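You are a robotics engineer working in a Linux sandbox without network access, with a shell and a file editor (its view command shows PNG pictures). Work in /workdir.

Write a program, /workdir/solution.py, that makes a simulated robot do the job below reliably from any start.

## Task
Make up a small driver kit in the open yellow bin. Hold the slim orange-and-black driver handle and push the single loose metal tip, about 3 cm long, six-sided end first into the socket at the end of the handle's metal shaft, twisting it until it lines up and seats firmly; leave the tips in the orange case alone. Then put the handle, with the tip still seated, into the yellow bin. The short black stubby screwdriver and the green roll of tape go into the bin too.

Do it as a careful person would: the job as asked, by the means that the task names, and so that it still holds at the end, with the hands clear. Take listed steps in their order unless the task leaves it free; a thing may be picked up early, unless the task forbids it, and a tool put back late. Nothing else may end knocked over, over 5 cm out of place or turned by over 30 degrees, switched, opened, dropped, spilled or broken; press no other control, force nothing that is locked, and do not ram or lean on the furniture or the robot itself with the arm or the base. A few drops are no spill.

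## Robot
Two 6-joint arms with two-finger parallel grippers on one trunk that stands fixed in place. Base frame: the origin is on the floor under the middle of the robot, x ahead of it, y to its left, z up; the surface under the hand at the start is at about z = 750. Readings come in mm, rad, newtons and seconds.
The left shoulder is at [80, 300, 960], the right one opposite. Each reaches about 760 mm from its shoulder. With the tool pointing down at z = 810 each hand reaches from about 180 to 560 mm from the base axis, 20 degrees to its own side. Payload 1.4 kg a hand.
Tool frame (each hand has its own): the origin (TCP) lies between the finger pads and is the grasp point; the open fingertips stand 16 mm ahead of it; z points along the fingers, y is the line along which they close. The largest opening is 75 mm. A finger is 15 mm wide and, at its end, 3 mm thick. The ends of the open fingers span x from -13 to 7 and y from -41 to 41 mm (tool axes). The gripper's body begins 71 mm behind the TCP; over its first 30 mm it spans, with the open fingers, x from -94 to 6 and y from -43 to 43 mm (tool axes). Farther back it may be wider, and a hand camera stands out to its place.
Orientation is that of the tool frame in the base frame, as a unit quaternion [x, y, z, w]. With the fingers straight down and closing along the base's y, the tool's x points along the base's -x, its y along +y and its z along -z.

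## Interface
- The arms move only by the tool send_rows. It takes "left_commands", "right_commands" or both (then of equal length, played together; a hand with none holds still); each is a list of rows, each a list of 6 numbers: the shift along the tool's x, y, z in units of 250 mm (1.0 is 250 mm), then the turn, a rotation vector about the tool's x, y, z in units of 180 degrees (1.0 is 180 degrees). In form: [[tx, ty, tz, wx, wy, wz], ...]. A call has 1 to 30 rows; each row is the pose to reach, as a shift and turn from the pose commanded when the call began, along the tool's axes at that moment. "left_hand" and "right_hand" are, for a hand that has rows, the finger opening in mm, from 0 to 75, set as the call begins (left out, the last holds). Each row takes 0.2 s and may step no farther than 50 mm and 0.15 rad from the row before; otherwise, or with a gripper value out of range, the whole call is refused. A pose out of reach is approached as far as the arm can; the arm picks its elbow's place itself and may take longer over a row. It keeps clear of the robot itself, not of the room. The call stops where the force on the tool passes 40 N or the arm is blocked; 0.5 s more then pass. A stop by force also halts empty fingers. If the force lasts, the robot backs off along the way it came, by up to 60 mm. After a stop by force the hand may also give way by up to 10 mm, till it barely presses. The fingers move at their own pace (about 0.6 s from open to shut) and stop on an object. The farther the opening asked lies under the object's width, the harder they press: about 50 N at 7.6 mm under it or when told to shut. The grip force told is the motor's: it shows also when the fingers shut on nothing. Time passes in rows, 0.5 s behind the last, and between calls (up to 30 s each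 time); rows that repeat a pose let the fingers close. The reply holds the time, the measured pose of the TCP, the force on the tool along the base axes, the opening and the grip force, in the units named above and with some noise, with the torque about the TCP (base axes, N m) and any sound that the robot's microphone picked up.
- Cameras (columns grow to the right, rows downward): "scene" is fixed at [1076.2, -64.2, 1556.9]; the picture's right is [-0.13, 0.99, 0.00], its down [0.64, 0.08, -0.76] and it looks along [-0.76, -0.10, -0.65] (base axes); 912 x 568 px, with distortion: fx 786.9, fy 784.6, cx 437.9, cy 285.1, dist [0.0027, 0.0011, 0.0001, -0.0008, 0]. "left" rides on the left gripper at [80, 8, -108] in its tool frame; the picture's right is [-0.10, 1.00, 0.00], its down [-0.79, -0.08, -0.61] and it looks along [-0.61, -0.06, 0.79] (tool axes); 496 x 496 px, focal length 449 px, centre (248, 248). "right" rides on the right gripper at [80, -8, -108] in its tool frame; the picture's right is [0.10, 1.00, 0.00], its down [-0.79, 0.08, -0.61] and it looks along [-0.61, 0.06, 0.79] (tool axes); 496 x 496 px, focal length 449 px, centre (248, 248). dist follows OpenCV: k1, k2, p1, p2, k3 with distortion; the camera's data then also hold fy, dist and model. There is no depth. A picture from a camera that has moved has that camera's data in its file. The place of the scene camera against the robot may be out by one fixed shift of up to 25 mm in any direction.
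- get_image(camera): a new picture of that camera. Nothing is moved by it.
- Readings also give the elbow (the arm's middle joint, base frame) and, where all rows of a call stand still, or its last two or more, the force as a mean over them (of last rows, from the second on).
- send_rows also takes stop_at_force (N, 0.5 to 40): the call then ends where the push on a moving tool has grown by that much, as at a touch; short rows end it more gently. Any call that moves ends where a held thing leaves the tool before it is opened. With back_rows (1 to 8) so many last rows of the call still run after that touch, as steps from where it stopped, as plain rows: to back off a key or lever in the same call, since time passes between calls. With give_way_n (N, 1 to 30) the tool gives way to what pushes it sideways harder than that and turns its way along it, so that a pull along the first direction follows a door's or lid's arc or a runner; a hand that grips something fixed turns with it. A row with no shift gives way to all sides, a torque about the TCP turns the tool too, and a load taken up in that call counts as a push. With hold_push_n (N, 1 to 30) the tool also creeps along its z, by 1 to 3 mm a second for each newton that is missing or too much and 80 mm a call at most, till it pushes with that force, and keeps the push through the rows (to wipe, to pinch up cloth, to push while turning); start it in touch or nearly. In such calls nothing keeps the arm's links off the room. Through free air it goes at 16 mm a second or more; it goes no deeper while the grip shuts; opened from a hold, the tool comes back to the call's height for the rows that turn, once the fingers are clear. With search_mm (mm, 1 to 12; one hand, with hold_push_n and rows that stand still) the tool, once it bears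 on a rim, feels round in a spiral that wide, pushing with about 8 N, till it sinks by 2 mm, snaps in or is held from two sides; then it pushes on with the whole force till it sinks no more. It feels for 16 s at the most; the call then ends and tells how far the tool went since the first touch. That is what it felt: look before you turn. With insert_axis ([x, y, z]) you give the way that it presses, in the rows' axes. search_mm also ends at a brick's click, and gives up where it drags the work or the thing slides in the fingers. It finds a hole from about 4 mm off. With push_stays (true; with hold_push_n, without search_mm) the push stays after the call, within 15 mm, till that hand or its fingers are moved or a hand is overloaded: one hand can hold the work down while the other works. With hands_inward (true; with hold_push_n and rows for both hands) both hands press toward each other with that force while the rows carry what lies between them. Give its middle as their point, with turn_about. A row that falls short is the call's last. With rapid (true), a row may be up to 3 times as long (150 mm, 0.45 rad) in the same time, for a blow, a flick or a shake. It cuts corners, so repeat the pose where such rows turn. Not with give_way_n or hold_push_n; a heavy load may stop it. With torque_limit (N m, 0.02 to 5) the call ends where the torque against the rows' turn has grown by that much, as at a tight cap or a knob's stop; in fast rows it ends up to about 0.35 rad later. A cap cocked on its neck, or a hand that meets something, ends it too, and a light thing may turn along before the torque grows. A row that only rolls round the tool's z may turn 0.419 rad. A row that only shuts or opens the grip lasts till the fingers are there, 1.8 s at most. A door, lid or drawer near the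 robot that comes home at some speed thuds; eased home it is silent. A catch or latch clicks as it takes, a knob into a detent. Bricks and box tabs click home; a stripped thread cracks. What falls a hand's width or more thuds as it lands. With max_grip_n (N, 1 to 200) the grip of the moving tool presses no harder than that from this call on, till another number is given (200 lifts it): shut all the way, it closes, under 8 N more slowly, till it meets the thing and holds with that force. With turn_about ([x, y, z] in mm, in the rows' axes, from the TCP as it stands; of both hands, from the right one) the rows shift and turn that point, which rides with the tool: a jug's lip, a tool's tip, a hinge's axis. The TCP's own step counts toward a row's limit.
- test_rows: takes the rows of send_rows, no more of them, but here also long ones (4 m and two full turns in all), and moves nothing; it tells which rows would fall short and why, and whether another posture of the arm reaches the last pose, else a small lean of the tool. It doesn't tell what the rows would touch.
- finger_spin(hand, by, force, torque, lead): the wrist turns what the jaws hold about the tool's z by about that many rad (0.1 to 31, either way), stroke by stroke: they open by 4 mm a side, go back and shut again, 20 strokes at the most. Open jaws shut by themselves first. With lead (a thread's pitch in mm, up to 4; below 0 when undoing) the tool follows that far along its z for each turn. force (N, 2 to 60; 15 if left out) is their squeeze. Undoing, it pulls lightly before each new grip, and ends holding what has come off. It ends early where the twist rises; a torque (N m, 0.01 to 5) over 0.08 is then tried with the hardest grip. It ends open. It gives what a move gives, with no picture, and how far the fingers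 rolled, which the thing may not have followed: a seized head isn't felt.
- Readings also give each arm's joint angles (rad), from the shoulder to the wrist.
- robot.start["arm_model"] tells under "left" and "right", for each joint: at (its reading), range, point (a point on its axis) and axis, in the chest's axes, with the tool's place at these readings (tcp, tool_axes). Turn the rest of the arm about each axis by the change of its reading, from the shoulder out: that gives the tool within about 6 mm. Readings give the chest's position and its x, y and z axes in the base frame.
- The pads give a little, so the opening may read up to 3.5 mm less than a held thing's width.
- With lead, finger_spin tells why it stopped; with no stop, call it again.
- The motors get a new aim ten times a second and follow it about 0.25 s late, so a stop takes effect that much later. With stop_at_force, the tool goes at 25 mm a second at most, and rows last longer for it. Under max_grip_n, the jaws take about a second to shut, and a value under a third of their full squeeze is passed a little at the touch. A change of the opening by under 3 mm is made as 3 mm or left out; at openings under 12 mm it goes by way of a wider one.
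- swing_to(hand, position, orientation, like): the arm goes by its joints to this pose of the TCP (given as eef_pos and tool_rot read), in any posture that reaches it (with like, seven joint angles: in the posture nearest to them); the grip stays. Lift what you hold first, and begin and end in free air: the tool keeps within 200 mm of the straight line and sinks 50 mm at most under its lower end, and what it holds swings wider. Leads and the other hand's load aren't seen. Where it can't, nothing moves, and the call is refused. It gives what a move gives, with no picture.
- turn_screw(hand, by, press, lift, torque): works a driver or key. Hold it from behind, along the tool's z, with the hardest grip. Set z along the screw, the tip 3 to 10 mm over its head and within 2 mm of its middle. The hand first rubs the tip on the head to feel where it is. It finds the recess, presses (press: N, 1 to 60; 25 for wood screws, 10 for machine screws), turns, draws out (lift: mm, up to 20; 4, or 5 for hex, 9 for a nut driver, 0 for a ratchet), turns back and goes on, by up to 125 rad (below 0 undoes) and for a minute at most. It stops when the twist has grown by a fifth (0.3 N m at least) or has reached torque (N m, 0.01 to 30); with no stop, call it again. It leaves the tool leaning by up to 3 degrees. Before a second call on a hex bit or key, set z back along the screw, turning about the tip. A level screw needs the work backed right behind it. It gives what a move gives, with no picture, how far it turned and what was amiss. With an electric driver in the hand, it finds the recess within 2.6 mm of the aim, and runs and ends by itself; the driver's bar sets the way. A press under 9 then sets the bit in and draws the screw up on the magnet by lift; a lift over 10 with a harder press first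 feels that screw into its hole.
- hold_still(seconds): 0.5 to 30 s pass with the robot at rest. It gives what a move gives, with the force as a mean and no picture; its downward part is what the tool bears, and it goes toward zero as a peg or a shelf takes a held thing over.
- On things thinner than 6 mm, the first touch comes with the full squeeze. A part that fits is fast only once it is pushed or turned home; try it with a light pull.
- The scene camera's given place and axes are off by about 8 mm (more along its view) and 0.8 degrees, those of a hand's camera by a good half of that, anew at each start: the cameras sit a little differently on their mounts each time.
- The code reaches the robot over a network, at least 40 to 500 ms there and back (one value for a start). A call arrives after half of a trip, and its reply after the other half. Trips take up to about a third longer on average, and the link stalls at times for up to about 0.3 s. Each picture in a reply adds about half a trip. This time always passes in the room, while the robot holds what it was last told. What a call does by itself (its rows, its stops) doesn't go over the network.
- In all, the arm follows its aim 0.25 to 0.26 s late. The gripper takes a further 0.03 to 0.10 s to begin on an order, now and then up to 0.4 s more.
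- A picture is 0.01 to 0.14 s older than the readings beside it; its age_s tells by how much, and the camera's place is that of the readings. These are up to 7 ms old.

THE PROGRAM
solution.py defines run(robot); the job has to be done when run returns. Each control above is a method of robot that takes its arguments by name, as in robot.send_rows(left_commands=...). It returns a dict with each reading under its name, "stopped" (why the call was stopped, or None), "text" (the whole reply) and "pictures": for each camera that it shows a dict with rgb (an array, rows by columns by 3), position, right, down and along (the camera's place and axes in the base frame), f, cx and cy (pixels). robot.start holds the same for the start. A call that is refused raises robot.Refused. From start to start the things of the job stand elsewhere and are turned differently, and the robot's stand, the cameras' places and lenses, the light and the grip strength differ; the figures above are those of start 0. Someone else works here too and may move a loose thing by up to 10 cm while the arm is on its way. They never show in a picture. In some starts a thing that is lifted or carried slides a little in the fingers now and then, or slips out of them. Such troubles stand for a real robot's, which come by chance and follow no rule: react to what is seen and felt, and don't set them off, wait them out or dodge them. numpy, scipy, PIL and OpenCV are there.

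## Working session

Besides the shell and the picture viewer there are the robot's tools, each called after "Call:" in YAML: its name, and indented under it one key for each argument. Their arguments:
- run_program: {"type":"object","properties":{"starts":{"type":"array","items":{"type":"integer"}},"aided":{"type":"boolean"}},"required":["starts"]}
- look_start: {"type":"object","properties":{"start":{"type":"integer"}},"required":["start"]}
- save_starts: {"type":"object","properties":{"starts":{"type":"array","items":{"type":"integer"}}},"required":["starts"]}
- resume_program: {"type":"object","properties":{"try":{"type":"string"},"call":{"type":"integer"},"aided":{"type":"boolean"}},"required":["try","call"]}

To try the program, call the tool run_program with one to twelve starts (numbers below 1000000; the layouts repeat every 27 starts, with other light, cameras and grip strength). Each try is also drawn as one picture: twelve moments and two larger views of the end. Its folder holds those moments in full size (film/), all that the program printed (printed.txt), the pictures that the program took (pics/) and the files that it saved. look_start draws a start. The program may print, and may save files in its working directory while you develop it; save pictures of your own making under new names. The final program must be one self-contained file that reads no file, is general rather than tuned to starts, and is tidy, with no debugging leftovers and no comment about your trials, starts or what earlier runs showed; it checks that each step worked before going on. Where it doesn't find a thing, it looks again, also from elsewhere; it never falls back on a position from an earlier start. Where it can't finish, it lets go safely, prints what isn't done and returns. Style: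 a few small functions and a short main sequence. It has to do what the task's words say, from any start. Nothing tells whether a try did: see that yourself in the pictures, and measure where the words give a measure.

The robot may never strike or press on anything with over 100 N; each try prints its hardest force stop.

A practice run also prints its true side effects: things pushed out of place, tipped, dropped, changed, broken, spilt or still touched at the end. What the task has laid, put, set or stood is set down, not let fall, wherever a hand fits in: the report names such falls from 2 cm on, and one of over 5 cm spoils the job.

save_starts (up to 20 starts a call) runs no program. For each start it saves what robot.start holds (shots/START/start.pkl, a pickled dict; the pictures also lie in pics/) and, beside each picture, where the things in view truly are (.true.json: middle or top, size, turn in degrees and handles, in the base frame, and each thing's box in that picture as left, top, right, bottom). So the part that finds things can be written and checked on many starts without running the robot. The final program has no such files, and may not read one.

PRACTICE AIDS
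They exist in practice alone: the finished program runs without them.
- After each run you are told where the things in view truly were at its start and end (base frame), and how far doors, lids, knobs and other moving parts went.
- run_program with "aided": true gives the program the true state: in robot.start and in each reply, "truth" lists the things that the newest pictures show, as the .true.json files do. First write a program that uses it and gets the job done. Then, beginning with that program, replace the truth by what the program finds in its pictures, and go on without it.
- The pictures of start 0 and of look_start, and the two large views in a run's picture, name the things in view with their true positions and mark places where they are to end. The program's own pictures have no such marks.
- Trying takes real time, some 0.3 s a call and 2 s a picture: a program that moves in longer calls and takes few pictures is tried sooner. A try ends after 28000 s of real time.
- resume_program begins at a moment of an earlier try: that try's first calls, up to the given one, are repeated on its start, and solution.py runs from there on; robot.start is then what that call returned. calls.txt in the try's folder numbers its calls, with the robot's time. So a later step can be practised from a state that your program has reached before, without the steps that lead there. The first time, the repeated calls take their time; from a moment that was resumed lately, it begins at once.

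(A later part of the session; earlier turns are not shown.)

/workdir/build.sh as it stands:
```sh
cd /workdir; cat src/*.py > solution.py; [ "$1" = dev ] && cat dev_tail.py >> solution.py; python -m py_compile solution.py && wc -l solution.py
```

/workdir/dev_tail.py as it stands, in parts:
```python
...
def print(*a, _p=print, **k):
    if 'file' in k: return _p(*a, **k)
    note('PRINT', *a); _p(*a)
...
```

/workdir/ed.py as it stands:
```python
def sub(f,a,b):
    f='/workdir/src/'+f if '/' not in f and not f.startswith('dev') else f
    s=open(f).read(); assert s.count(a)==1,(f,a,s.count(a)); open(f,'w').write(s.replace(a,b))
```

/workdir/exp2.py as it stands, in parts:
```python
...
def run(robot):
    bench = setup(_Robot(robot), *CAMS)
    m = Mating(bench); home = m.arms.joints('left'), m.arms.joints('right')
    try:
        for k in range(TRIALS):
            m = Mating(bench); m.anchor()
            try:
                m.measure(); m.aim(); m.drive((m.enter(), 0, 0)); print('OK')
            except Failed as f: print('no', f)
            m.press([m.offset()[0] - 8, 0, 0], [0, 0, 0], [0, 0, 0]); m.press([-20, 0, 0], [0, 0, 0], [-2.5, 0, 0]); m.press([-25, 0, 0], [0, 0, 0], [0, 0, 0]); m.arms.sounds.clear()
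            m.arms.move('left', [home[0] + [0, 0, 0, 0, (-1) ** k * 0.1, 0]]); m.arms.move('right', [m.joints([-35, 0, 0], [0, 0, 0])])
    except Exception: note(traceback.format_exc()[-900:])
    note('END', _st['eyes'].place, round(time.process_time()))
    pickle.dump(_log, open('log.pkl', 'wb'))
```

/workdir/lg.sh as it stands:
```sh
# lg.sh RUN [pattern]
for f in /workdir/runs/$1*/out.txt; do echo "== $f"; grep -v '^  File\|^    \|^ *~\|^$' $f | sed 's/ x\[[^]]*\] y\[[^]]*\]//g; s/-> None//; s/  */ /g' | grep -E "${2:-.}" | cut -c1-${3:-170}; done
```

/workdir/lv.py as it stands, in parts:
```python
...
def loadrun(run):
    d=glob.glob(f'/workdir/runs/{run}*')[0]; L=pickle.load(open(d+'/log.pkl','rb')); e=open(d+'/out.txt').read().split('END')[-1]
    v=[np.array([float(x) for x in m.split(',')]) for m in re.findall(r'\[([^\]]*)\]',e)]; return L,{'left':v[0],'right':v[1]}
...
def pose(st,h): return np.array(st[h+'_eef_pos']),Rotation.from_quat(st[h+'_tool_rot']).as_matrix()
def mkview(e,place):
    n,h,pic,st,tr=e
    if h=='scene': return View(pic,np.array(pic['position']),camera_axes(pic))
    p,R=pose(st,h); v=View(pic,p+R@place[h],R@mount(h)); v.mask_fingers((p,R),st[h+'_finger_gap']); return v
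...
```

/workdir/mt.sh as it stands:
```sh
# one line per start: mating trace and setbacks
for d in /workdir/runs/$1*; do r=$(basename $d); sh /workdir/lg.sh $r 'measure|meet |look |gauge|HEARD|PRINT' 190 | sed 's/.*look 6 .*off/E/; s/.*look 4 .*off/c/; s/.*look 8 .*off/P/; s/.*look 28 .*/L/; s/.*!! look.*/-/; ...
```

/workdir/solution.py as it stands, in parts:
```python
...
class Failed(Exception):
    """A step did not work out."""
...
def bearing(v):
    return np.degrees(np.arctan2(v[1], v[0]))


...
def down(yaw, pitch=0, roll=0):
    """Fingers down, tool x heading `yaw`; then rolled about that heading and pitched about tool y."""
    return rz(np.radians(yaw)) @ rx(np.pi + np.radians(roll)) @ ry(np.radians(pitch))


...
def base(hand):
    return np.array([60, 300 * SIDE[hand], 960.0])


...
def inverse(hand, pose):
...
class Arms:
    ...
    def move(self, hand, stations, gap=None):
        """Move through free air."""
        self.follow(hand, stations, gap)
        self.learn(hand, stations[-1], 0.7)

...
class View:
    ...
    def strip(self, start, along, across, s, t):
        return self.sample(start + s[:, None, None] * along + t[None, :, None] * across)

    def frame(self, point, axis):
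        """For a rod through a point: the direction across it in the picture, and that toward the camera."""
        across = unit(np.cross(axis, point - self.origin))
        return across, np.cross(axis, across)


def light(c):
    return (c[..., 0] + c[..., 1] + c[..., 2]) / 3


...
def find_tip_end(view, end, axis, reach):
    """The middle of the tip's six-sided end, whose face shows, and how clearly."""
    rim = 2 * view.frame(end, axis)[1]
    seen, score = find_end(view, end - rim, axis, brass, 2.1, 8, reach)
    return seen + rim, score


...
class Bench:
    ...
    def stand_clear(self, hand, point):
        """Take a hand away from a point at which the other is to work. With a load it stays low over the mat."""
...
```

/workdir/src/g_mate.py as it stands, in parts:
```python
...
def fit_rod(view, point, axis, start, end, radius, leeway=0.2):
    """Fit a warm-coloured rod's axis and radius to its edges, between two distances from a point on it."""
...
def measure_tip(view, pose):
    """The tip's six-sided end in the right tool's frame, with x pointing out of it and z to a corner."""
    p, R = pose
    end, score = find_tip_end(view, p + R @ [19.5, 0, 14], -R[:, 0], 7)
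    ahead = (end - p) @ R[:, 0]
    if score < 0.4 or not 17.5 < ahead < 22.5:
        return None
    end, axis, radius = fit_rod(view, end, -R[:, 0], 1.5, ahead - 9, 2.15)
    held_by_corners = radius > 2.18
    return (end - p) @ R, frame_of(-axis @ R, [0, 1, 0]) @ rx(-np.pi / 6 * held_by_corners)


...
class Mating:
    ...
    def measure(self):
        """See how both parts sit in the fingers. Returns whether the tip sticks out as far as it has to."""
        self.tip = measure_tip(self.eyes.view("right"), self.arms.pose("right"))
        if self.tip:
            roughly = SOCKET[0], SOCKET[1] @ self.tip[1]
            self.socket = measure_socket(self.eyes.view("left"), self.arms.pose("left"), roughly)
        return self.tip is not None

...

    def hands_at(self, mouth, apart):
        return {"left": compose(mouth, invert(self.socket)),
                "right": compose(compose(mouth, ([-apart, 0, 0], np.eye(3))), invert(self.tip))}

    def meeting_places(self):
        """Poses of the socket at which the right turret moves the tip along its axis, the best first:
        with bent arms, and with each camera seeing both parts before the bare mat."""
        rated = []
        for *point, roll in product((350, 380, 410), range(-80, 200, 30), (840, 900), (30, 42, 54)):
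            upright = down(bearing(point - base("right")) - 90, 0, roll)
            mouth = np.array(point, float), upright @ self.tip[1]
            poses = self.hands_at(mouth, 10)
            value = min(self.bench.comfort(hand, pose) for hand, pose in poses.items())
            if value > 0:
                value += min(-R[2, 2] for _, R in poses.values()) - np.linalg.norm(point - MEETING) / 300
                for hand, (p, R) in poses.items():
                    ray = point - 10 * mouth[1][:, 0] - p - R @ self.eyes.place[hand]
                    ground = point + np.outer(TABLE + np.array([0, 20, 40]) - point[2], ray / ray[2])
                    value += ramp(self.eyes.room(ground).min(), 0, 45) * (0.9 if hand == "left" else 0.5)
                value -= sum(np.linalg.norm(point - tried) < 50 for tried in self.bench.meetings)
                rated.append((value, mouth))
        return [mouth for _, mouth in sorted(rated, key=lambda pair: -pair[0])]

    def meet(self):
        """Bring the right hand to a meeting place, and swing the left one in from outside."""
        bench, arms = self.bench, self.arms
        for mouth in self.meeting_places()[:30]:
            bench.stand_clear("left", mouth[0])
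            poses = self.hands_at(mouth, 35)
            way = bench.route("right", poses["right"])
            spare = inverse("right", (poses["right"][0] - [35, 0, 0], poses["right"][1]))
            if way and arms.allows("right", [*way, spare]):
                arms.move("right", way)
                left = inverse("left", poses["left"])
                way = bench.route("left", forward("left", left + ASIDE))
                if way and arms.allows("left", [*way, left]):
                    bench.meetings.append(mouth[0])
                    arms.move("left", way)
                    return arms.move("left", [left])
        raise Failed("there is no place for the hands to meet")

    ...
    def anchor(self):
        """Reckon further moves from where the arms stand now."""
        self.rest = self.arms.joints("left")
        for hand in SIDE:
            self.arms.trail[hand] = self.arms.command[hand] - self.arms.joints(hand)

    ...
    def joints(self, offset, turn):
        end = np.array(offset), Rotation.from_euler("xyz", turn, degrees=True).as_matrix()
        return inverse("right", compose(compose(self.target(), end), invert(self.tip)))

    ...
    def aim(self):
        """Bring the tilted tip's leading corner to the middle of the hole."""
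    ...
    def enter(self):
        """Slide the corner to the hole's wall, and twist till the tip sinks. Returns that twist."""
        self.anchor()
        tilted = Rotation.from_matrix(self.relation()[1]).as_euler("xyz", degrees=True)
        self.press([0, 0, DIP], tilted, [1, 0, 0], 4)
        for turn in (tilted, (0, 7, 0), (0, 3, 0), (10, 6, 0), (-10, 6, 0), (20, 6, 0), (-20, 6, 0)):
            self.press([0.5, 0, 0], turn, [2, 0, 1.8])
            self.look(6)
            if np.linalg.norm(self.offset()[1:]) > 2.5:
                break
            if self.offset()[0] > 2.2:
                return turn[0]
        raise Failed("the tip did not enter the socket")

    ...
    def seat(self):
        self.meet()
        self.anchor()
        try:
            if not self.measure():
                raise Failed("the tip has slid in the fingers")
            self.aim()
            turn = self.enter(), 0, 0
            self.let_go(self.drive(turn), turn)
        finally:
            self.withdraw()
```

View /tmp/a.png

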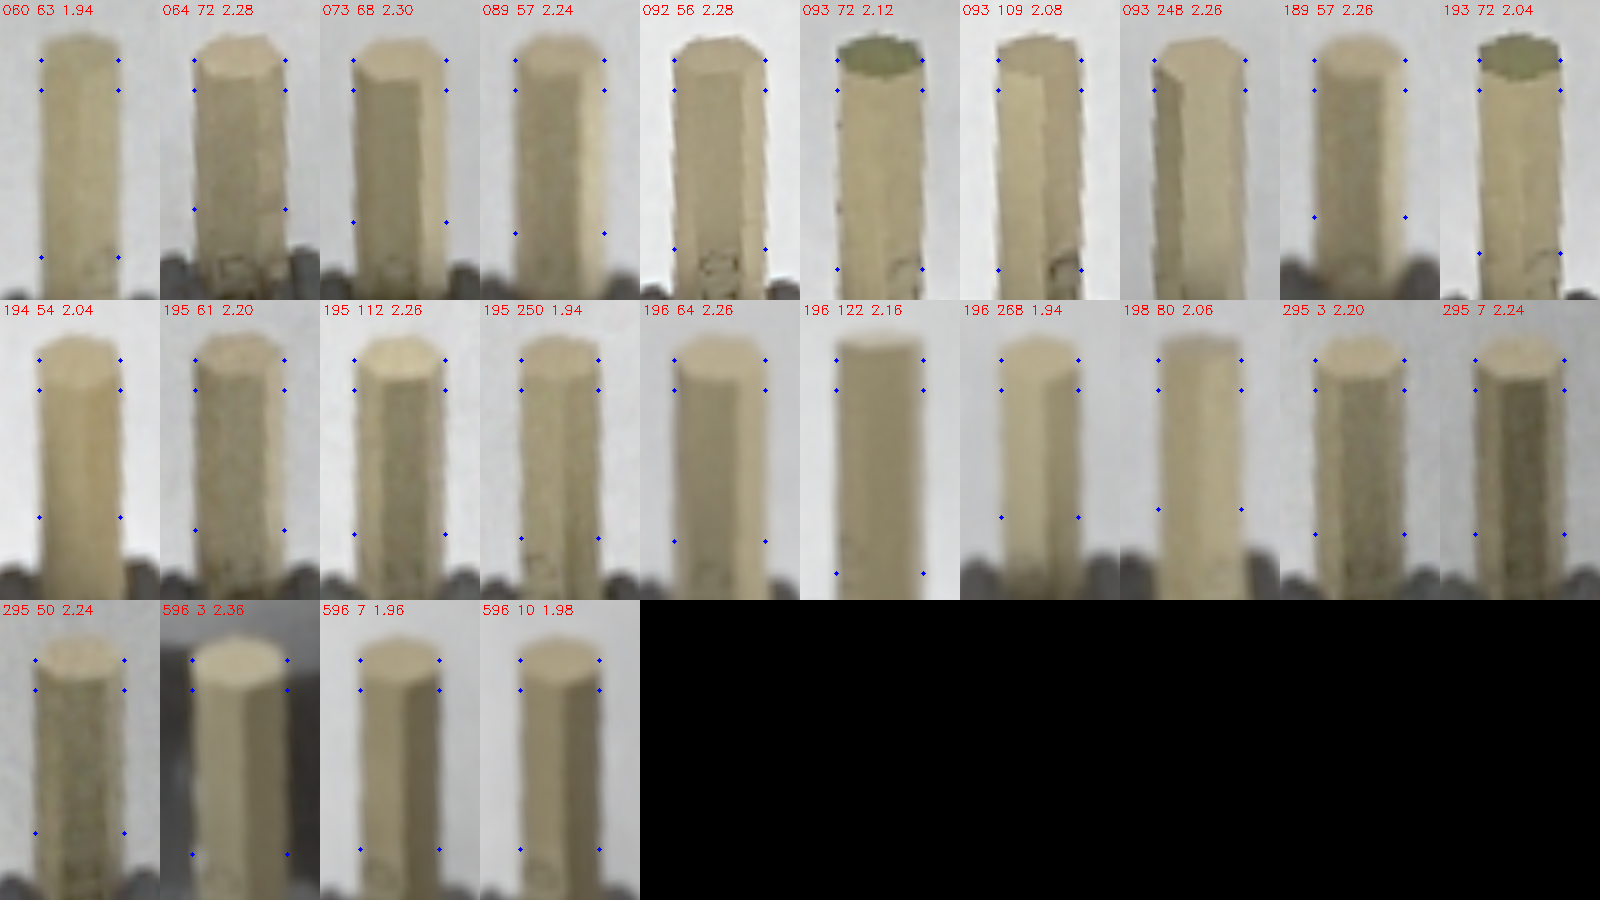

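```bash
cd /workdir; cat > /tmp/e.py <<'E'
from ed import sub
sub('g_mate.py','''    held_by_corners = radius > 2.18
''','''    facets = view.strip(end, axis, view.frame(end, axis)[0], np.arange(2, 7, 0.3), np.array([-1.6, -0.6, 0.6, 1.6]))
    ridges = abs(np.diff(light(facets).mean(0)))  # held by its flats, it looks slimmer and has a ridge in the middle
    held_by_corners = max(ridges[0], ridges[2]) - ridges[1] + (radius - 2.15) / 5 > 0
''')
sub('g_mate.py','(10, 6, 0), (-10, 6, 0), (20, 6, 0), (-20, 6, 0))','(12, 6, 0), (-12, 6, 0), (-24, 6, 0), (24, 6, 0))')
E
PYTHONPATH=$PYTHONPATH:. python /tmp/e.py
cat > /tmp/ms4.py <<'E'
from lv import *
for d in sorted(glob.glob('runs/05[0125]*')):
    run=d[5:]; L,place=loadrun(run); out=[]
    for i,e in enumerate(L[:-2]):
        if e[1]=='right' and L[i+1][1]=='left' and L[i+2][1]!='geo' and 2<e[3]['right_finger_gap']<3.6 and e[3]['left_finger_gap']<25:
            view=mkview(e,place); p,R=pose(e[3],'right')
            end, score = find_tip_end(view, p + R @ [19.5, 0, 14], -R[:, 0], 7); ahead=(end-p)@R[:,0]
            end, axis, radius = fit_rod(view, end, -R[:, 0], 1.5, ahead - 9, 2.15)
            facets = view.strip(end, axis, view.frame(end, axis)[0], np.arange(2, 7, 0.3), np.array([-1.6, -0.6, 0.6, 1.6]))
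            ridges = abs(np.diff(light(facets).mean(0)))
            out.append(f"{e[0]}: {max(ridges[0], ridges[2]) - ridges[1]:.3f} {(radius - 2.15) / 5:.3f}")
    print(run[2:],*out[:3],sep=' | ')
E
PYTHONPATH=$PYTHONPATH:. python /tmp/ms4.py
sed -i 's/look 8 \.\*off/look 8 .*off/' mt.sh
(cat src/*.py dev_tail.py exp2.py; echo "CAMS = [82.8, 6.5, -105.9], [75., -7.5, -100.2]; TRIALS = 3") > solution.py; python -c "import solution"
```

```text
0_start60 | 63: -0.030 -0.042
0_start64 | 72: 0.052 0.026
0_start73 | 68: 0.220 0.030
0_start89 | 57: 0.272 0.018
0_start92 | 56: 0.128 0.026
0_start93 | 72: -0.021 -0.006 | 109: -0.070 -0.014 | 248: 0.186 0.022
1_start89 | 57: 0.269 0.022
1_start93 | 72: -0.003 -0.022
1_start94 | 54: 0.018 -0.022
1_start95 | 61: 0.203 0.010 | 112: 0.122 0.022 | 250: -0.054 -0.042
1_start96 | 64: 0.125 0.022 | 122: 0.072 0.002 | 268: -0.120 -0.042
1_start98 | 80: -0.081 -0.018
2_start95 | 3: 0.090 0.010 | 7: 0.171 0.018 | 50: 0.105 0.018
5_start96 | 3: -0.153 0.042 | 7: -0.158 -0.038 | 10: -0.138 -0.034
```

Call:
resume_program:
  try: "051_start96"
  call: 78

```text
start 96: the program ran to its end; ended at 148 s after 9 calls; force stops 0; side effects: bit is still touched; bit handle is still touched; picture: runs/056_start96/film.png
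truly, at the start (base frame, mm): bit handle middle [420.0, 100.0, 759.0], turned -90.0 degrees; parts bin middle [457.0, -328.0, 816.0], turned 91.0 degrees; insulating tape middle [300.0, -19.0, 759.0], turned -126.0 degrees; stubby screwdriver middle [388.0, 178.0, 766.0], turned -121.0 degrees; tweezers leg middle [552.0, 253.0, 754.0], turned to -0.0 degrees (shut 0.0, open 6.0); tweezers middle [558.0, 256.0, 754.0], turned 90.0 degrees; T10 star bit middle [380.0, -115.0, 752.0], turned -90.0 degrees; steel parts dish middle [630.0, 300.0, 759.0], turned 86.0 degrees; small plastic cup middle [600.0, 480.0, 772.0], turned 90.0 degrees; modem card middle [778.0, 265.0, 754.0], turned 78.0 degrees; laptop speaker middle [783.0, 224.0, 756.0], turned 105.0 degrees; soldering iron cord middle [731.0, -277.0, 778.0]; bit case lid middle [815.0, 247.0, 753.0], turned to 180.0 degrees (shut 0.0, open 180.0); latch block middle [825.0, 279.0, 757.0], turned 110.0 degrees
truly, at the end (base frame, mm): bit handle middle [449.0, 4.0, 842.0], turned -133.0 degrees; parts bin middle [457.0, -328.0, 816.0], turned 91.0 degrees; insulating tape middle [300.0, -19.0, 759.0], turned -126.0 degrees; stubby screwdriver middle [388.0, 178.0, 766.0], turned -121.0 degrees; T10 star bit middle [380.0, 78.0, 849.0], turned 99.0 degrees; tweezers middle [558.0, 256.0, 754.0], turned 90.0 degrees; tweezers leg middle [552.0, 253.0, 754.0], turned to -0.0 degrees (shut 0.0, open 6.0); laptop bottom shell middle [731.0, -17.0, 775.0], turned 90.0 degrees; laptop display middle [746.0, -31.0, 758.0], turned 90.0 degrees; steel parts dish middle [630.0, 300.0, 759.0], turned 86.0 degrees; soldering iron cord middle [731.0, -277.0, 778.0]; disc drive tray middle [733.0, -304.0, 764.0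], slid to 0.0 (shut 0.0, open 95.0)
truly, parts that move: tweezers leg turns from 0 (shut) to 6 (open) degrees: -0 at the start, -0 to -0 on the way, -0 at the end; bit case lid turns from 0 (shut) to 180 (open) degrees: 180 at the start, 180 to 180 on the way, 180 at the end; disc drive tray slides from 0 (shut) to 95 (open) mm: 0 at the start, 0 to 0 on the way, 0 at the end; disc drive eject button slides from 0 (shut) to 2 (open) mm: -0 at the start, -0 to -0 on the way, -0 at the end
no a move was cut short: out of reach
```

```bash
cd /workdir; sh mt.sh 056 2000; tail -5 runs/056*/out.txt | cut -c1-200
```

```text
056_start96 M(41.5 -0. -6.7 f61.6 t18.7 0.) [6] STOP None ['row 4 (row 4: the arm would meet the other arm; short by 4.0 mm and 0.0 rad)'] !! no a move was cut short: out of reach [7] STOP None ['row 2 (row 2: the arm would meet the other arm; short by 1.0 mm and 0.07 rad)'] 

  File "solution.py", line 207, in send
    raise Failed(f"a move was cut short: {stop}")
<run_path>.Failed: a move was cut short: out of reach

[7] END {'left': array([  82.8,    6.5, -105.9]), 'right': array([  75. ,   -7.5, -100.2])} 5
```

```bash
cd /workdir; cat > /tmp/e.py <<'E'
from ed import sub
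sub('g_mate.py','''    def hands_at(self, mouth, apart):
        return''','''    def hands_at(self, place, apart):
        """The hands' poses for a meeting place, which is the mouth's position and the right tool's orientation."""
        mouth = place[0], place[1] @ self.tip[1]
        return''')
sub('g_mate.py','''        """Poses of the socket at which the right''','''        """Places at which the right''')
sub('g_mate.py','''            upright = down(bearing(point - base("right")) - 90, 0, roll)
            mouth = np.array(point, float), upright @ self.tip[1]
            poses = self.hands_at(mouth, 10)''','''            place = np.array(point, float), down(bearing(point - base("right")) - 90, 0, roll)
            poses = self.hands_at(place, 10)''')
sub('g_mate.py','10 * mouth[1][:, 0]','10 * place[1][:, 0]')
sub('g_mate.py','''                rated.append((value, mouth))
        return [mouth for _, mouth in''','''                rated.append((value, place))
        return [place for _, place in''')
sub('g_mate.py','''from outside."""
        bench, arms = self.bench, self.arms
        for mouth in self.meeting_places()[:30]:
            bench.stand_clear("left", mouth[0])
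            poses = self.hands_at(mouth, 35)''','''from outside. Returns the place."""
        bench, arms = self.bench, self.arms
        for place in self.meeting_places()[:30]:
            bench.stand_clear("left", place[0])
            poses = self.hands_at(place, 35)''')
sub('g_mate.py','''                    bench.meetings.append(mouth[0])
                    arms.move("left", way)
                    return arms.move("left", [left])
''','''                    bench.meetings.append(place[0])
                    arms.move("left", way)
                    arms.move("left", [left])
                    return place
''')
sub('g_mate.py','''        self.meet()
        self.anchor()
        try:
            if not self.measure():
                raise Failed("the tip has slid in the fingers")
''','''        place = self.meet()
        self.anchor()
        try:
            if not self.measure():
                raise Failed("the tip has slid in the fingers")
            self.arms.move("left", [inverse("left", self.hands_at(place, 35)["left"])])
''')
sub('g_mate.py','(12, 6, 0), (-12, 6, 0), (-24, 6, 0), (24, 6, 0))','(12, 6, 0), (-10, 6, 0), (24, 6, 0), (34, 6, 0))')
d=open('exp2.py').read()
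d=d.replace("m.measure(); m.aim();","m.measure(); m.arms.move('left', [inverse('left', m.hands_at(place, 35)['left'])]); m.aim();")
d=d.replace("    try:\n        for k","    p, R = m.arms.pose('right'); place = p + R @ [54, 0, 14], R\n    try:\n        for k")
d=d.replace("m.arms.move('left', [home[0] + [0, 0, 0, 0, (-1) ** k * 0.1, 0]]); m.arms.move('right', [m.joints([-35, 0, 0], [0, 0, 0])])","m.arms.move('right', [home[1]])")
open('exp2.py','w').write(d)
E
PYTHONPATH=$PYTHONPATH:. python /tmp/e.py
(cat src/*.py dev_tail.py exp2.py; echo "CAMS = [82.8, 6.5, -105.9], [75., -7.5, -100.2]; TRIALS = 3") > solution.py; python -c "import solution"
```

```text
(no output)
```

Call:
resume_program:
  try: "051_start96"
  call: 78

```text
start 96: the program ran to its end; ended at 297 s after 138 calls; force stops 0; side effects: bit is still touched; bit handle is still touched; picture: runs/057_start96/film.png
truly, at the start (base frame, mm): bit handle middle [420.0, 100.0, 759.0], turned -90.0 degrees; parts bin middle [457.0, -328.0, 816.0], turned 91.0 degrees; insulating tape middle [300.0, -19.0, 759.0], turned -126.0 degrees; stubby screwdriver middle [388.0, 178.0, 766.0], turned -121.0 degrees; tweezers leg middle [552.0, 253.0, 754.0], turned to -0.0 degrees (shut 0.0, open 6.0); tweezers middle [558.0, 256.0, 754.0], turned 90.0 degrees; T10 star bit middle [380.0, -115.0, 752.0], turned -90.0 degrees; steel parts dish middle [630.0, 300.0, 759.0], turned 86.0 degrees; small plastic cup middle [600.0, 480.0, 772.0], turned 90.0 degrees; modem card middle [778.0, 265.0, 754.0], turned 78.0 degrees; laptop speaker middle [783.0, 224.0, 756.0], turned 105.0 degrees; soldering iron cord middle [731.0, -277.0, 778.0]; bit case lid middle [815.0, 247.0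, 753.0], turned to 180.0 degrees (shut 0.0, open 180.0); latch block middle [825.0, 279.0, 757.0], turned 110.0 degrees
truly, at the end (base frame, mm): bit handle middle [445.0, 3.0, 848.0], turned -131.0 degrees; parts bin middle [457.0, -328.0, 816.0], turned 91.0 degrees; insulating tape middle [300.0, -19.0, 759.0], turned -126.0 degrees; stubby screwdriver middle [388.0, 178.0, 766.0], turned -121.0 degrees; T10 star bit middle [376.0, 75.0, 869.0], turned -142.0 degrees; tweezers middle [558.0, 256.0, 754.0], turned 90.0 degrees; tweezers leg middle [552.0, 253.0, 754.0], turned to -0.0 degrees (shut 0.0, open 6.0); laptop bottom shell middle [731.0, -17.0, 775.0], turned 90.0 degrees; laptop display middle [746.0, -31.0, 758.0], turned 90.0 degrees; steel parts dish middle [630.0, 300.0, 759.0], turned 86.0 degrees; soldering iron cord middle [731.0, -277.0, 778.0]; disc drive tray middle [733.0, -304.0, 764.0], slid to 0.0 (shut 0.0, open 95.0); white aerial wire middle [858.0, -90.0, 762.0]
truly, parts that move: tweezers leg turns from 0 (shut) to 6 (open) degrees: -0 at the start, -0 to -0 on the way, -0 at the end; bit case lid turns from 0 (shut) to 180 (open) degrees: 180 at the start, 180 to 180 on the way, 180 at the end; disc drive tray slides from 0 (shut) to 95 (open) mm: 0 at the start, 0 to 0 on the way, 0 at the end; disc drive eject button slides from 0 (shut) to 2 (open) mm: -0 at the start, -0 to -0 on the way, -0 at the end
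OK
OK
OK
```

```bash
cd /workdir; sh mt.sh 057 2000; tail -5 runs/057*/out.txt | cut -c1-200
```

```text
057_start96 M(41.5 -0. -6.7 f61.6 t18.7 0.) - - L P [-7. -0.8 -1.3] c [-0.8 -1.2 -2.7] c [-0.7 -0.4 -2.6] c [-0.4 0.6 -1.8] c [-0.4 0.5 -1.7] E [1.7 0.3 -0.1] E [4. 0.2 -0.6] g8.65 snap g13.62 !! OK pop M(40.8 -0.1 -5. f60.1 t18.7 0.) - - L P [-5. -0.5 -3.5] c [-1.3 1.1 -1.9] c [-0.6 0.8 -2.] c [-0.4 -0.6 -2.4] c [-0.3 0.2 -2.4] E [2. -0.2 -0.7] E [4.8 -0.2 -1.] g8.81 snap g13.63 !! OK pop M(40.8 -0.1 -5.1 f60.3 t19.1 0.) - - L P [-4.9 1.7 -1.6] c [-1.7 -0.2 -2.5] c [-1.3 -0. -2.6] c [-1.3 -0.1 -2.8] c [-1.2 -0.8 -2.3] c [0.1 0.3 -2.4] c [0. 0.1 -2.1] E [1.9 -0.1 -0.5] E [5.1 -0.1 -0.9] g9.07 snap g14.01 !! OK pop 

[133] press  (6.01, 0, 0) (0, 0, 0) (0, 0, 0) -> None off [ 8.4  0.3 -0.2] ['snap'] gap 2.9
[134] HEARD pop
[134] press  (-20, 0, 0) (0, 0, 0) (-2.50, 0, 0) -> None off [-45.1   3.8   0.9] ['snap', 'pop'] gap 2.9
[135] press  (-25, 0, 0) (0, 0, 0) (0, 0, 0) -> None off [-25.   2.   1.] ['snap', 'pop'] gap 2.9
[136] END {'left': array([  82.8,    6.5, -105.9]), 'right': array([  75. ,   -7.5, -100.2])} 52
```

```bash
cd /workdir; sh build.sh dev
```

```text
1480 solution.py
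```

Call:
run_program:
  starts: [99,101,102,104,105,106]

```text
start 99: the program ran to its end; ended at 1019 s after 609 calls; force stops 0; side effects: none; picture: runs/058_start99/film.png
truly, at the start (base frame, mm): bit handle middle [420.0, 100.0, 759.0], turned -90.0 degrees; parts bin middle [457.0, -328.0, 816.0], turned 91.0 degrees; insulating tape middle [444.0, -79.0, 759.0], turned -41.0 degrees; stubby screwdriver middle [347.0, 231.0, 766.0], turned -25.0 degrees; tweezers leg middle [552.0, 253.0, 754.0], turned to -0.0 degrees (shut 0.0, open 6.0); tweezers middle [558.0, 256.0, 754.0], turned 90.0 degrees; T10 star bit middle [380.0, -115.0, 752.0], turned -90.0 degrees; steel parts dish middle [630.0, 300.0, 759.0], turned 86.0 degrees; soldering iron plug middle [615.0, -470.0, 807.0], turned 90.0 degrees; modem card middle [778.0, 265.0, 754.0], turned 78.0 degrees; bench socket switch middle [615.0, -549.0, 789.0], turned to -14.0 degrees (shut -14.0, open 14.0); laptop speaker middle [783.0, 224.0, 756.0], turned 105.0 degrees; soldering iron cord middle [731.0, -277.0, 778.0]; bit case lid middle [815.0, 247.0, 753.0], turned to 180.0 degrees (shut 0.0, open 180.0); latch block middle [825.0, 279.0, 757.0], turned 110.0 degrees
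truly, at the end (base frame, mm): bit handle middle [437.0, -353.0, 763.0], turned -89.0 degrees; parts bin middle [458.0, -325.0, 812.0], turned 92.0 degrees; insulating tape middle [520.0, -290.0, 763.0], turned 21.0 degrees; stubby screwdriver middle [442.0, -297.0, 770.0], turned -169.0 degrees; soldering iron plug middle [615.0, -470.0, 807.0], turned 90.0 degrees; bench socket switch middle [615.0, -549.0, 789.0], turned to -14.0 degrees (shut -14.0, open 14.0); disc drive eject button middle [679.0, -328.0, 765.0], slid to -0.0 (shut 0.0, open 2.0)
truly, parts that move: tweezers leg turns from 0 (shut) to 6 (open) degrees: -0 at the start, -0 to -0 on the way, -0 at the end; bench socket switch turns from -14 (shut) to 14 (open) degrees: -14 at the start, -14 to -14 on the way, -14 at the end; bit case lid turns from 0 (shut) to 180 (open) degrees: 180 at the start, 180 to 180 on the way, 180 at the end; disc drive eject button slides from 0 (shut) to 2 (open) mm: -0 at the start, -0 to -0 on the way, -0 at the end; disc drive tray slides from 0 (shut) to 95 (open) mm: 0 at the start, 0 to 0 on the way, 0 at the end; multimeter dial turns from 0 (shut) to 120 (open) degrees: 0 at the start, 0 to 0 on the way, 0 at the end
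Setback: the tip did not enter the socket.
Setback: the tip did not snap in.
Setback: the right hand does not hold the tip.

start 101: the program ran to its end; ended at 678 s after 351 calls; force stops 0; side effects: none; picture: runs/058_start101/film.png
truly, at the start (base frame, mm): bit handle middle [470.0, 200.0, 759.0], turned -90.0 degrees; parts bin middle [507.0, -228.0, 816.0], turned 91.0 degrees; insulating tape middle [464.0, 109.0, 759.0], turned 46.0 degrees; stubby screwdriver middle [382.0, 382.0, 766.0], turned 150.0 degrees; tweezers leg middle [602.0, 353.0, 754.0], turned to -0.0 degrees (shut 0.0, open 6.0); tweezers middle [608.0, 356.0, 754.0], turned 90.0 degrees; steel parts dish middle [680.0, 400.0, 759.0], turned 86.0 degrees; T10 star bit middle [430.0, -15.0, 752.0], turned -90.0 degrees; soldering iron plug middle [665.0, -370.0, 807.0], turned 90.0 degrees; bench socket switch middle [665.0, -449.0, 789.0], turned to -14.0 degrees (shut -14.0, open 14.0)
truly, at the end (base frame, mm): bit handle middle [492.0, -251.0, 763.0], turned -90.0 degrees; parts bin middle [509.0, -225.0, 813.0], turned 91.0 degrees; insulating tape middle [573.0, -197.0, 763.0], turned 91.0 degrees; tweezers leg middle [602.0, 353.0, 754.0], turned to -0.0 degrees (shut 0.0, open 6.0); tweezers middle [608.0, 356.0, 754.0], turned 90.0 degrees; soldering iron plug middle [665.0, -370.0, 807.0], turned 90.0 degrees; bench socket switch middle [665.0, -449.0, 789.0], turned to -14.0 degrees (shut -14.0, open 14.0)
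truly, parts that move: tweezers leg turns from 0 (shut) to 6 (open) degrees: -0 at the start, -0 to -0 on the way, -0 at the end; bench socket switch turns from -14 (shut) to 14 (open) degrees: -14 at the start, -14 to -14 on the way, -14 at the end; disc drive tray slides from 0 (shut) to 95 (open) mm: 0 at the start, 0 to 0 on the way, 0 at the end; disc drive eject button slides from 0 (shut) to 2 (open) mm: -0 at the start, -0 to -0 on the way, -0 at the end; bit case lid turns from 0 (shut) to 180 (open) degrees: 180 at the start, 180 to 180 on the way, 180 at the end

start 102: the program ran to its end; ended at 599 s after 345 calls; force stops 0; side effects: none; picture: runs/058_start102/film.png
truly, at the start (base frame, mm): bit handle middle [470.0, 200.0, 759.0], turned -90.0 degrees; parts bin middle [507.0, -228.0, 816.0], turned 91.0 degrees; insulating tape middle [439.0, 119.0, 759.0], turned -22.0 degrees; stubby screwdriver middle [427.0, 321.0, 766.0], turned 39.0 degrees; tweezers leg middle [602.0, 353.0, 754.0], turned to -0.0 degrees (shut 0.0, open 6.0); tweezers middle [608.0, 356.0, 754.0], turned 90.0 degrees; steel parts dish middle [680.0, 400.0, 759.0], turned 86.0 degrees; T10 star bit middle [430.0, -15.0, 752.0], turned -90.0 degrees
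truly, at the end (base frame, mm): bit handle middle [487.0, -263.0, 763.0], turned -89.0 degrees; parts bin middle [509.0, -231.0, 812.0], turned 92.0 degrees; insulating tape middle [572.0, -209.0, 763.0], turned -50.0 degrees; stubby screwdriver middle [494.0, -210.0, 770.0], turned -174.0 degrees; tweezers leg middle [602.0, 353.0, 754.0], turned to -0.0 degrees (shut 0.0, open 6.0); tweezers middle [608.0, 356.0, 754.0], turned 90.0 degrees; bench socket switch middle [665.0, -449.0, 789.0], turned to -14.0 degrees (shut -14.0, open 14.0); steel parts dish middle [680.0, 400.0, 759.0], turned 86.0 degrees
truly, parts that move: tweezers leg turns from 0 (shut) to 6 (open) degrees: -0 at the start, -0 to -0 on the way, -0 at the end; bench socket switch turns from -14 (shut) to 14 (open) degrees: -14 at the start, -14 to -14 on the way, -14 at the end; disc drive eject button slides from 0 (shut) to 2 (open) mm: -0 at the start, -0 to -0 on the way, -0 at the end; disc drive tray slides from 0 (shut) to 95 (open) mm: 0 at the start, 0 to 0 on the way, 0 at the end; bit case lid turns from 0 (shut) to 180 (open) degrees: 180 at the start, 180 to 180 on the way, 180 at the end
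Setback: the tip did not enter the socket.

start 104: the program ran to its end; ended at 738 s after 418 calls; force stops 0; side effects: none; picture: runs/058_start104/film.png
truly, at the start (base frame, mm): bit handle middle [420.0, 100.0, 759.0], turned -90.0 degrees; parts bin middle [457.0, -328.0, 816.0], turned 91.0 degrees; insulating tape middle [429.0, -37.0, 759.0], turned -92.0 degrees; stubby screwdriver middle [370.0, 324.0, 766.0], turned -53.0 degrees; tweezers leg middle [552.0, 253.0, 754.0], turned to -0.0 degrees (shut 0.0, open 6.0); tweezers middle [558.0, 256.0, 754.0], turned 90.0 degrees; T10 star bit middle [380.0, -115.0, 752.0], turned -90.0 degrees; steel parts dish middle [630.0, 300.0, 759.0], turned 86.0 degrees; small plastic cup middle [600.0, 480.0, 772.0], turned 90.0 degrees; soldering iron plug middle [615.0, -470.0, 807.0], turned 90.0 degrees; modem card middle [778.0, 265.0, 754.0], turned 78.0 degrees; bench socket switch middle [615.0, -549.0, 789.0], turned to -14.0 degrees (shut -14.0, open 14.0); laptop speaker middle [783.0, 224.0, 756.0], turned 105.0 degrees; soldering iron cord middle [731.0, -277.0, 778.0]; bit case lid middle [815.0, 247.0, 753.0], turned to 180.0 degrees (shut 0.0, open 180.0); disc drive tray middle [733.0, -304.0, 764.0], slid to 0.0 (shut 0.0, open 95.0)
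truly, at the end (base frame, mm): bit handle middle [434.0, -358.0, 763.0], turned -91.0 degrees; parts bin middle [456.0, -326.0, 812.0], turned 90.0 degrees; insulating tape middle [521.0, -302.0, 763.0], turned -27.0 degrees; stubby screwdriver middle [440.0, -299.0, 770.0], turned 178.0 degrees; soldering iron plug middle [615.0, -470.0, 807.0], turned 90.0 degrees; bench socket switch middle [615.0, -549.0, 789.0], turned to -14.0 degrees (shut -14.0, open 14.0); tweezers leg middle [552.0, 253.0, 754.0], turned to -0.0 degrees (shut 0.0, open 6.0); tweezers middle [558.0, 256.0, 754.0], turned 90.0 degrees; steel parts dish middle [630.0, 300.0, 759.0], turned 86.0 degrees
truly, parts that move: tweezers leg turns from 0 (shut) to 6 (open) degrees: -0 at the start, -0 to -0 on the way, -0 at the end; bench socket switch turns from -14 (shut) to 14 (open) degrees: -14 at the start, -14 to -14 on the way, -14 at the end; bit case lid turns from 0 (shut) to 180 (open) degrees: 180 at the start, 180 to 180 on the way, 180 at the end; disc drive tray slides from 0 (shut) to 95 (open) mm: 0 at the start, 0 to 0 on the way, 0 at the end; disc drive eject button slides from 0 (shut) to 2 (open) mm: -0 at the start, -0 to -0 on the way, -0 at the end; multimeter dial turns from 0 (shut) to 120 (open) degrees: 0 at the start, 0 to 0 on the way, 0 at the end
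Setback: the tip is beside the socket.
Setback: the tip has slid in the fingers.

start 105: the program ran to its end; ended at 874 s after 542 calls; force stops 0; side effects: none; picture: runs/058_start105/film.png
truly, at the start (base frame, mm): bit handle middle [470.0, 150.0, 759.0], turned -90.0 degrees; parts bin middle [507.0, -278.0, 816.0], turned 91.0 degrees; insulating tape middle [377.0, 229.0, 759.0], turned -98.0 degrees; stubby screwdriver middle [392.0, 343.0, 766.0], turned 68.0 degrees; tweezers leg middle [602.0, 303.0, 754.0], turned to -0.0 degrees (shut 0.0, open 6.0); tweezers middle [608.0, 306.0, 754.0], turned 90.0 degrees; T10 star bit middle [430.0, -65.0, 752.0], turned -90.0 degrees; steel parts dish middle [680.0, 350.0, 759.0], turned 86.0 degrees; small plastic cup middle [650.0, 530.0, 772.0], turned 90.0 degrees; soldering iron plug middle [665.0, -420.0, 807.0], turned 90.0 degrees; foam swab middle [668.0, 584.0, 753.0], turned 1.0 degrees; disc drive eject button middle [729.0, -278.0, 765.0], slid to -0.0 (shut 0.0, open 2.0); modem card middle [828.0, 315.0, 754.0], turned 78.0 degrees
truly, at the end (base frame, mm): bit handle middle [491.0, -300.0, 763.0], turned -89.0 degrees; parts bin middle [510.0, -273.0, 812.0], turned 92.0 degrees; insulating tape middle [572.0, -241.0, 763.0], turned 112.0 degrees; stubby screwdriver middle [494.0, -244.0, 770.0], turned 179.0 degrees; T10 star bit middle [437.0, -302.0, 763.0], turned 91.0 degrees; tweezers leg middle [602.0, 303.0, 754.0], turned to -0.0 degrees (shut 0.0, open 6.0); soldering iron plug middle [665.0, -420.0, 807.0], turned 90.0 degrees; tweezers middle [608.0, 306.0, 754.0], turned 90.0 degrees; bench socket switch middle [665.0, -499.0, 789.0], turned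 to -14.0 degrees (shut -14.0, open 14.0); small plastic cup middle [650.0, 530.0, 772.0], turned 90.0 degrees; foam swab middle [668.0, 584.0, 753.0], turned 1.0 degrees; steel parts dish middle [680.0, 350.0, 759.0], turned 86.0 degrees
truly, parts that move: tweezers leg turns from 0 (shut) to 6 (open) degrees: -0 at the start, -0 to -0 on the way, -0 at the end; disc drive eject button slides from 0 (shut) to 2 (open) mm: -0 at the start, -0 to -0 on the way, -0 at the end; disc drive tray slides from 0 (shut) to 95 (open) mm: 0 at the start, 0 to 0 on the way, 0 at the end; bench socket switch turns from -14 (shut) to 14 (open) degrees: -14 at the start, -14 to -14 on the way, -14 at the end; bit case lid turns from 0 (shut) to 180 (open) degrees: 180 at the start, 180 to 180 on the way, 180 at the end; multimeter dial turns from 0 (shut) to 120 (open) degrees: 0 at the start, 0 to 0 on the way, 0 at the end
Setback: the tip did not enter the socket.
Setback: the tip did not enter the socket.

start 106: the program ran to its end; ended at 474 s after 286 calls; force stops 0; side effects: none; picture: runs/058_start106/film.png
truly, at the start (base frame, mm): bit handle middle [420.0, 100.0, 759.0], turned -90.0 degrees; parts bin middle [457.0, -328.0, 816.0], turned 91.0 degrees; insulating tape middle [306.0, 70.0, 759.0], turned -23.0 degrees; stubby screwdriver middle [342.0, 305.0, 766.0], turned -119.0 degrees; tweezers leg middle [552.0, 253.0, 754.0], turned to -0.0 degrees (shut 0.0, open 6.0); tweezers middle [558.0, 256.0, 754.0], turned 90.0 degrees; T10 star bit middle [380.0, -115.0, 752.0], turned -90.0 degrees; steel parts dish middle [630.0, 300.0, 759.0], turned 86.0 degrees; small plastic cup middle [600.0, 480.0, 772.0], turned 90.0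 degrees; foam swab middle [618.0, 534.0, 753.0], turned 1.0 degrees; modem card middle [778.0, 265.0, 754.0], turned 78.0 degrees; laptop speaker middle [783.0, 224.0, 756.0], turned 105.0 degrees; multimeter middle [662.0, 600.0, 770.0], turned 90.0 degrees; multimeter dial middle [669.0, 600.0, 783.0], turned to 0.0 degrees (shut 0.0, open 120.0); soldering iron cord middle [731.0, -277.0, 778.0]; bit case lid middle [815.0, 247.0, 753.0], turned to 180.0 degrees (shut 0.0, open 180.0)
truly, at the end (base frame, mm): bit handle middle [441.0, -357.0, 763.0], turned -90.0 degrees; parts bin middle [458.0, -326.0, 812.0], turned 91.0 degrees; insulating tape middle [532.0, -344.0, 763.0], turned 11.0 degrees; stubby screwdriver middle [447.0, -306.0, 770.0], turned -179.0 degrees; soldering iron plug middle [615.0, -470.0, 807.0], turned 90.0 degrees; small plastic cup middle [600.0, 480.0, 772.0], turned 90.0 degrees; bench socket switch middle [615.0, -549.0, 789.0], turned to -14.0 degrees (shut -14.0, open 14.0); tweezers leg middle [552.0, 253.0, 754.0], turned to -0.0 degrees (shut 0.0, open 6.0); foam swab middle [618.0, 534.0, 753.0], turned 1.0 degrees; tweezers middle [558.0, 256.0, 754.0], turned 90.0 degrees; steel parts dish middle [630.0, 300.0, 759.0], turned 86.0 degrees; multimeter dial middle [669.0, 600.0, 783.0], turned to 0.0 degrees (shut 0.0, open 120.0); multimeter middle [662.0, 600.0, 770.0], turned 90.0 degrees
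truly, parts that move: tweezers leg turns from 0 (shut) to 6 (open) degrees: -0 at the start, -0 to -0 on the way, -0 at the end; multimeter dial turns from 0 (shut) to 120 (open) degrees: 0 at the start, 0 to 0 on the way, 0 at the end; bit case lid turns from 0 (shut) to 180 (open) degrees: 180 at the start, 180 to 180 on the way, 180 at the end; disc drive tray slides from 0 (shut) to 95 (open) mm: 0 at the start, 0 to 0 on the way, 0 at the end; disc drive eject button slides from 0 (shut) to 2 (open) mm: -0 at the start, -0 to -0 on the way, -0 at the end; bench socket switch turns from -14 (shut) to 14 (open) degrees: -14 at the start, -14 to -14 on the way, -14 at the end
```

```bash
cd /workdir; sh mt.sh 058 900
```

```text
058_start101 M(43.9 1.8 -6. f62.7 t18.5 0.) [84] meet -> [380. 40. 840.] [381.3 38.5 840.8] M(44.2 1.8 -7. f59.7 t18.7 0.) L P [-6.2 -0.9 -2.2] c [-2.6 0.6 -2.9] c [-1.4 0.5 -1.9] c [-0.9 0.1 -2.2] E [1.4 -0. 0.2] E [3.7 0. 0.] g7.80 snap g12.89 

058_start102 M(44.4 -4.1 -7.6 f59.5 t19.7 -30.) [67] test right hand would fall short: row 28 (row 28: the arm would meet the robot's body; short by 19.0 mm and 0.0 rad; no clear posture r [76] meet -> [350. 70. 840.] [351.3 70. 840.9] M( 45.2 -3.7 -10.1 f61. t19.7 0.) - L P [-6.3 -0.2 -1.9] c [-1.6 -0.8 -2.6] c [-0.4 -0.6 -2.8] c [-0.5 0.7 -2.] c [-0.7 0.3 -1.8] E [-0.1 -0.8 0.2] E [13.7 2.6 8.] !! Setback: the tip did not enter the socket. M(44.9 -3.8 -9.2 f61.1 t19.7 -30.) [126] meet -> [380. 130. 840.] [383. 130.8 842.3] M( 45.2 -3.7 -10.1 f62.7 t20.3 0.) - L P [-5.4 0.6 -2.] c [-2. 0.9 -1.6] c [-1.1 0.6 -1.9] c [-1. 0.6 -2.2] c [-1.7 -0.8 2.1] c [-0.9 -0.9 -5.8] c [-1. -0.9 -3.6] c [-1.6 0.3 2.9] c [-1.1 -0.1 -4.8] c [-1. -0.5 -2.9] E [0.9 0.1 1.8] E [3.4 -0. 0.1] g6.79 snap g12.11 

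058_start104 M(37.1 -0.1 -6.9 f57.9 t20.5 0.) [76] meet -> [380. 10. 900.] [383.1 11.7 900.] M(37.3 0.1 -7.4 f56.8 t20.7 0.) - L P [-5.8 -0.1 -1.8] c [-1.2 -1.1 -2.5] c [-0.7 0.4 -1.5] c [-0.6 0.2 -1.6] E [0.8 0.2 2.4] E [2.2 0.2 2.1] [106] !! gauge Failed('the tip is beside the socket') !! Setback: the tip is beside the socket. M(34.6 0.2 -5.3 f80. t17.7 0.) [124] meet -> [350. 10. 840.] [355.8 14.4 840.6] [125] measure -> False None !! Setback: the tip has slid in the fingers. [187] test right hand would fall short: row 23 (row 23: the arm would meet the robot's body; short by 11.0 mm and 0.0 rad; another posture of [188] test right hand would fall short: row 19 (row 19: the arm would meet the robot's body; short by 38.0 mm and 0.0 rad; another posture of [189] test right hand would fall short: row 20, 21 (row 20: the arm would meet the robot's body; short by 26.0 mm and 0.0 rad; no cl

058_start105 [69] measure -> False None M(43.1 -0.4 -4.3 f61.9 t20.5 -30.) [114] meet -> [380. 40. 840.] [381.4 40.8 841.4] M(44.1 -0. -7.1 f63.4 t20.5 -30.) - L P [-0.7 -3.8 6.7] P [-4.1 1.4 -2.3] c [-2.1 -2.5 -4.8] c [0.8 -1.8 -3.4] c [0.9 -0.9 -2.8] c [1.4 0.3 -2.6] c [0.1 -0.1 -1.5] c [-2.7 0.3 -1.3] c [-2.9 -0.5 -0.5] c [-2.7 -0.5 -0.6] c [-1.4 -0.3 -1.8] E [11.1 1.5 -2.5] !! Setback: the tip did not enter the socket. M(43.7 -0.2 -5.9 f63.2 t20.7 0.) [180] meet -> [380. -20. 840.] [384.2 -22. 842.] M(43.9 -0.1 -6.5 f55.9 t20.7 0.) L P [-7.2 0.6 -0.8] c [-3.4 -0.7 -2.1] c [-0.7 -0.2 -2.1] E [2.3 -0.2 -3.2] !! Setback: the tip did not enter the socket. [207] test right hand would fall short: row 17, 18, 19 (row 17: the arm would meet the robot's body; short by 13.0 mm and 0.0 rad; no clear p [208] test right hand would fall short: row 16, 17, 18, 19 (row 16: the arm would meet the rob

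058_start106 M(43.9 -0.4 -3.7 f60.9 t20.1 -30.) [77] meet -> [380. 40. 840.] [381.8 39.7 844.] M(44.8 -0.2 -6.7 f59. t20.3 0.) - L P [-7.5 -1.1 -1.5] c [-2.3 0.1 -1.5] c [-0.6 -0.3 -1.2] c [-1.3 -0.6 -2.3] c [-0.9 0.3 -2.] E [1.4 -0. 0.2] E [3.7 -0.1 0.2] g7.27 snap g12.42 

058_start99 M(42.9 -0.2 -5.7 f60.5 t22.1 -30.) [71] meet -> [350. 40. 840.] [351.7 40.1 844.3] M(43.6 0.1 -7.9 f59.1 t22.1 -30.) - - L P [-4.8 0.6 -3.2] c [-2.8 -0.2 -3.5] c [-0.4 -1.1 -3.3] c [-0.4 -0.5 -2.8] c [-1.2 -0. -2.4] E [2.1 1.3 -2.2] !! Setback: the tip did not enter the socket. M(43.5 0.1 -7.4 f60.7 t22.1 -30.) [121] meet -> [350. -20. 840.] [352.5 -19.6 843.] M(42.4 -0. -4.6 f61.1 t22.1 -0.) - - L P [-6.1 -1.1 -1.6] c [-0.8 1.7 -1.8] c [-0.6 0.6 -1.7] c [-0.7 0. -1.6] E [1.7 0. -0.1] E [4.1 -0. -0.3] g7.42 g11.16 g12.63 g12.60 g12.75 g12.86 pop !! Setback: the tip did not snap in. [254] measure -> False None !! Setback: the right hand does not hold the tip. [363] measure -> False None M(42. 0.1 -7.3 f77.3 t20.7 -30.) [406] meet -> [410. 190. 840.] [414.9 190.5 841.3] M(42.4 0.1 -8.3 f77.3 t20.7 -30.) - - L P [-5. -1. -3.6] c [-3.8 -2.3 -3.3] c [-0.5 -0.5 -1.8] E [1.8 0.3 -0.
```

```bash
cd /workdir; sh mt.sh 058 2500 | sed 's/\[[0-9]*\] test right hand[^;]*;[^;]*;[^[M]*//g' | grep -E 'start(99|104|105)' | cut -c780-1700; sh lg.sh 058_start99 'look |press|gauge|HEARD' 130 | sed -n '8,10p;16,36p'; grep -n -i "snap\|pop\|heard" runs/058_start99/calls.txt | head
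```

```text
0.) - L P [-6.2 0.2 -2.7] c [-1.6 0.7 -3.3] c [-1. -0.6 -2.1] c [-1. -0.1 -2.1] E [1. -0.1 0.2] E [2.6 -0.1 0.2] g6.47 snap g11.37 
90.5 841.3] M(42.4 0.1 -8.3 f77.3 t20.7 -30.) - - L P [-5. -1. -3.6] c [-3.8 -2.3 -3.3] c [-0.5 -0.5 -1.8] E [1.8 0.3 -0.1] E [3.2 0.1 -0.1] g7.39 g10.14 snap g12.98 
[96] look 4 shift [ 7.2 0.9 -2. ] bend [-0. 0. 1.9] off [-0.4 -0.5 -2.8]
[99] look 4 shift [ 6.3 1.1 -1.9] bend [-0. 0. 1.9] off [-1.2 -0. -2.4]
[100] press (0, 0, -2) [ 1.6 16.4 3.3] (1, 0, 0) 4 off [ 1.6 -0. -1.1] [] gap 3.0
[136] look 8 0.20 shift [ 4.3 1.5 -4.3] bend [-0.2 -0.2 2. ] off [-6.1 -1.1 -1.6]
[139] look 4 shift [ 4.7 1.9 -4.3] bend [-0.2 -0.2 2. ] off [-0.8 1.7 -1.8]
[142] look 4 shift [ 4.7 2. -4.4] bend [-0.4 -0.4 2.2] off [-0.6 0.6 -1.7]
[145] look 4 shift [ 4.4 2. -4.4] bend [-0.4 -0.4 2.2] off [-0.7 0. -1.6]
[146] press (0, 0, -2) [-0.3 16.5 -0.5] (1, 0, 0) 4 off [ 0.5 -0.7 -1.7] [] gap 2.7
[147] press (0.50, 0, 0) [-0.3 16.5 -0.5] (2, 0, 1.80) off [ 3. -0.4 0.4] [] gap 2.7
[149] look 6 shift [ 5.8 1.5 -4.5] bend [-0.4 -0.4 2.2] off [ 1.7 0. -0.1]
[150] press (0.50, 0, 0) (0, 7, 0) (2, 0, 1.80) off [3.7 0.9 0.3] [] gap 2.7
[152] look 6 shift [ 5.3 1.6 -5.6] bend [-0.5 -0.5 2.4] off [ 4.1 -0. -0.3]
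[153] press (4.10, 0, 0) (0, 0, 0) (2, 0, 0) off [ 6.8 0.7 -0.4] [] gap 2.7
[154] gauge -> 7.42 shift [ 4.3 1.5 -5.8] off [ 7.4 -0. -0.1]
[155] press (7.42, 0, 0) (0, 0, 0) (3, 0, 0) off [12. 0.5 -0.1] [] gap 2.7
[156] gauge -> 11.16 shift [ 4.5 0.6 -6.2] off [11.2 -0. -0.1]
[157] press (11.16, 0, 0) (0, 0, 0) (4, 0, 0) off [14.4 -0.8 0.1] [] gap 2.7
[158] gauge -> 12.63 shift [ 6.3 -0.1 -5.8] off [12.6 -0. -0. ]
[159] press (12.63, 0, 0) (0, 0, 0) (5, 0, 0) off [13.6 0.3 0.5] [] gap 2.7
[160] gauge -> 12.60 shift [ 7. -0.8 -6.3] off [12.6 -0. 0.1]
[161] press (12.60, 0, 0) (0, 0, 0) (6.50, 0, 0) off [13.3 -0.2 -0.2] [] gap 2.7
[162] gauge -> 12.75 shift [ 7.3 -1.2 -5.9] off [12.8 -0. 0.1]
[163] press (12.75, 0, 0) (0, 0, 0) (8, 0, 0) off [13.7 -0.3 0.3] [] gap 2.7
[164] gauge -> 12.86 shift [ 8.2 -1.5 -5.9] off [12.9 0. 0.1]
```

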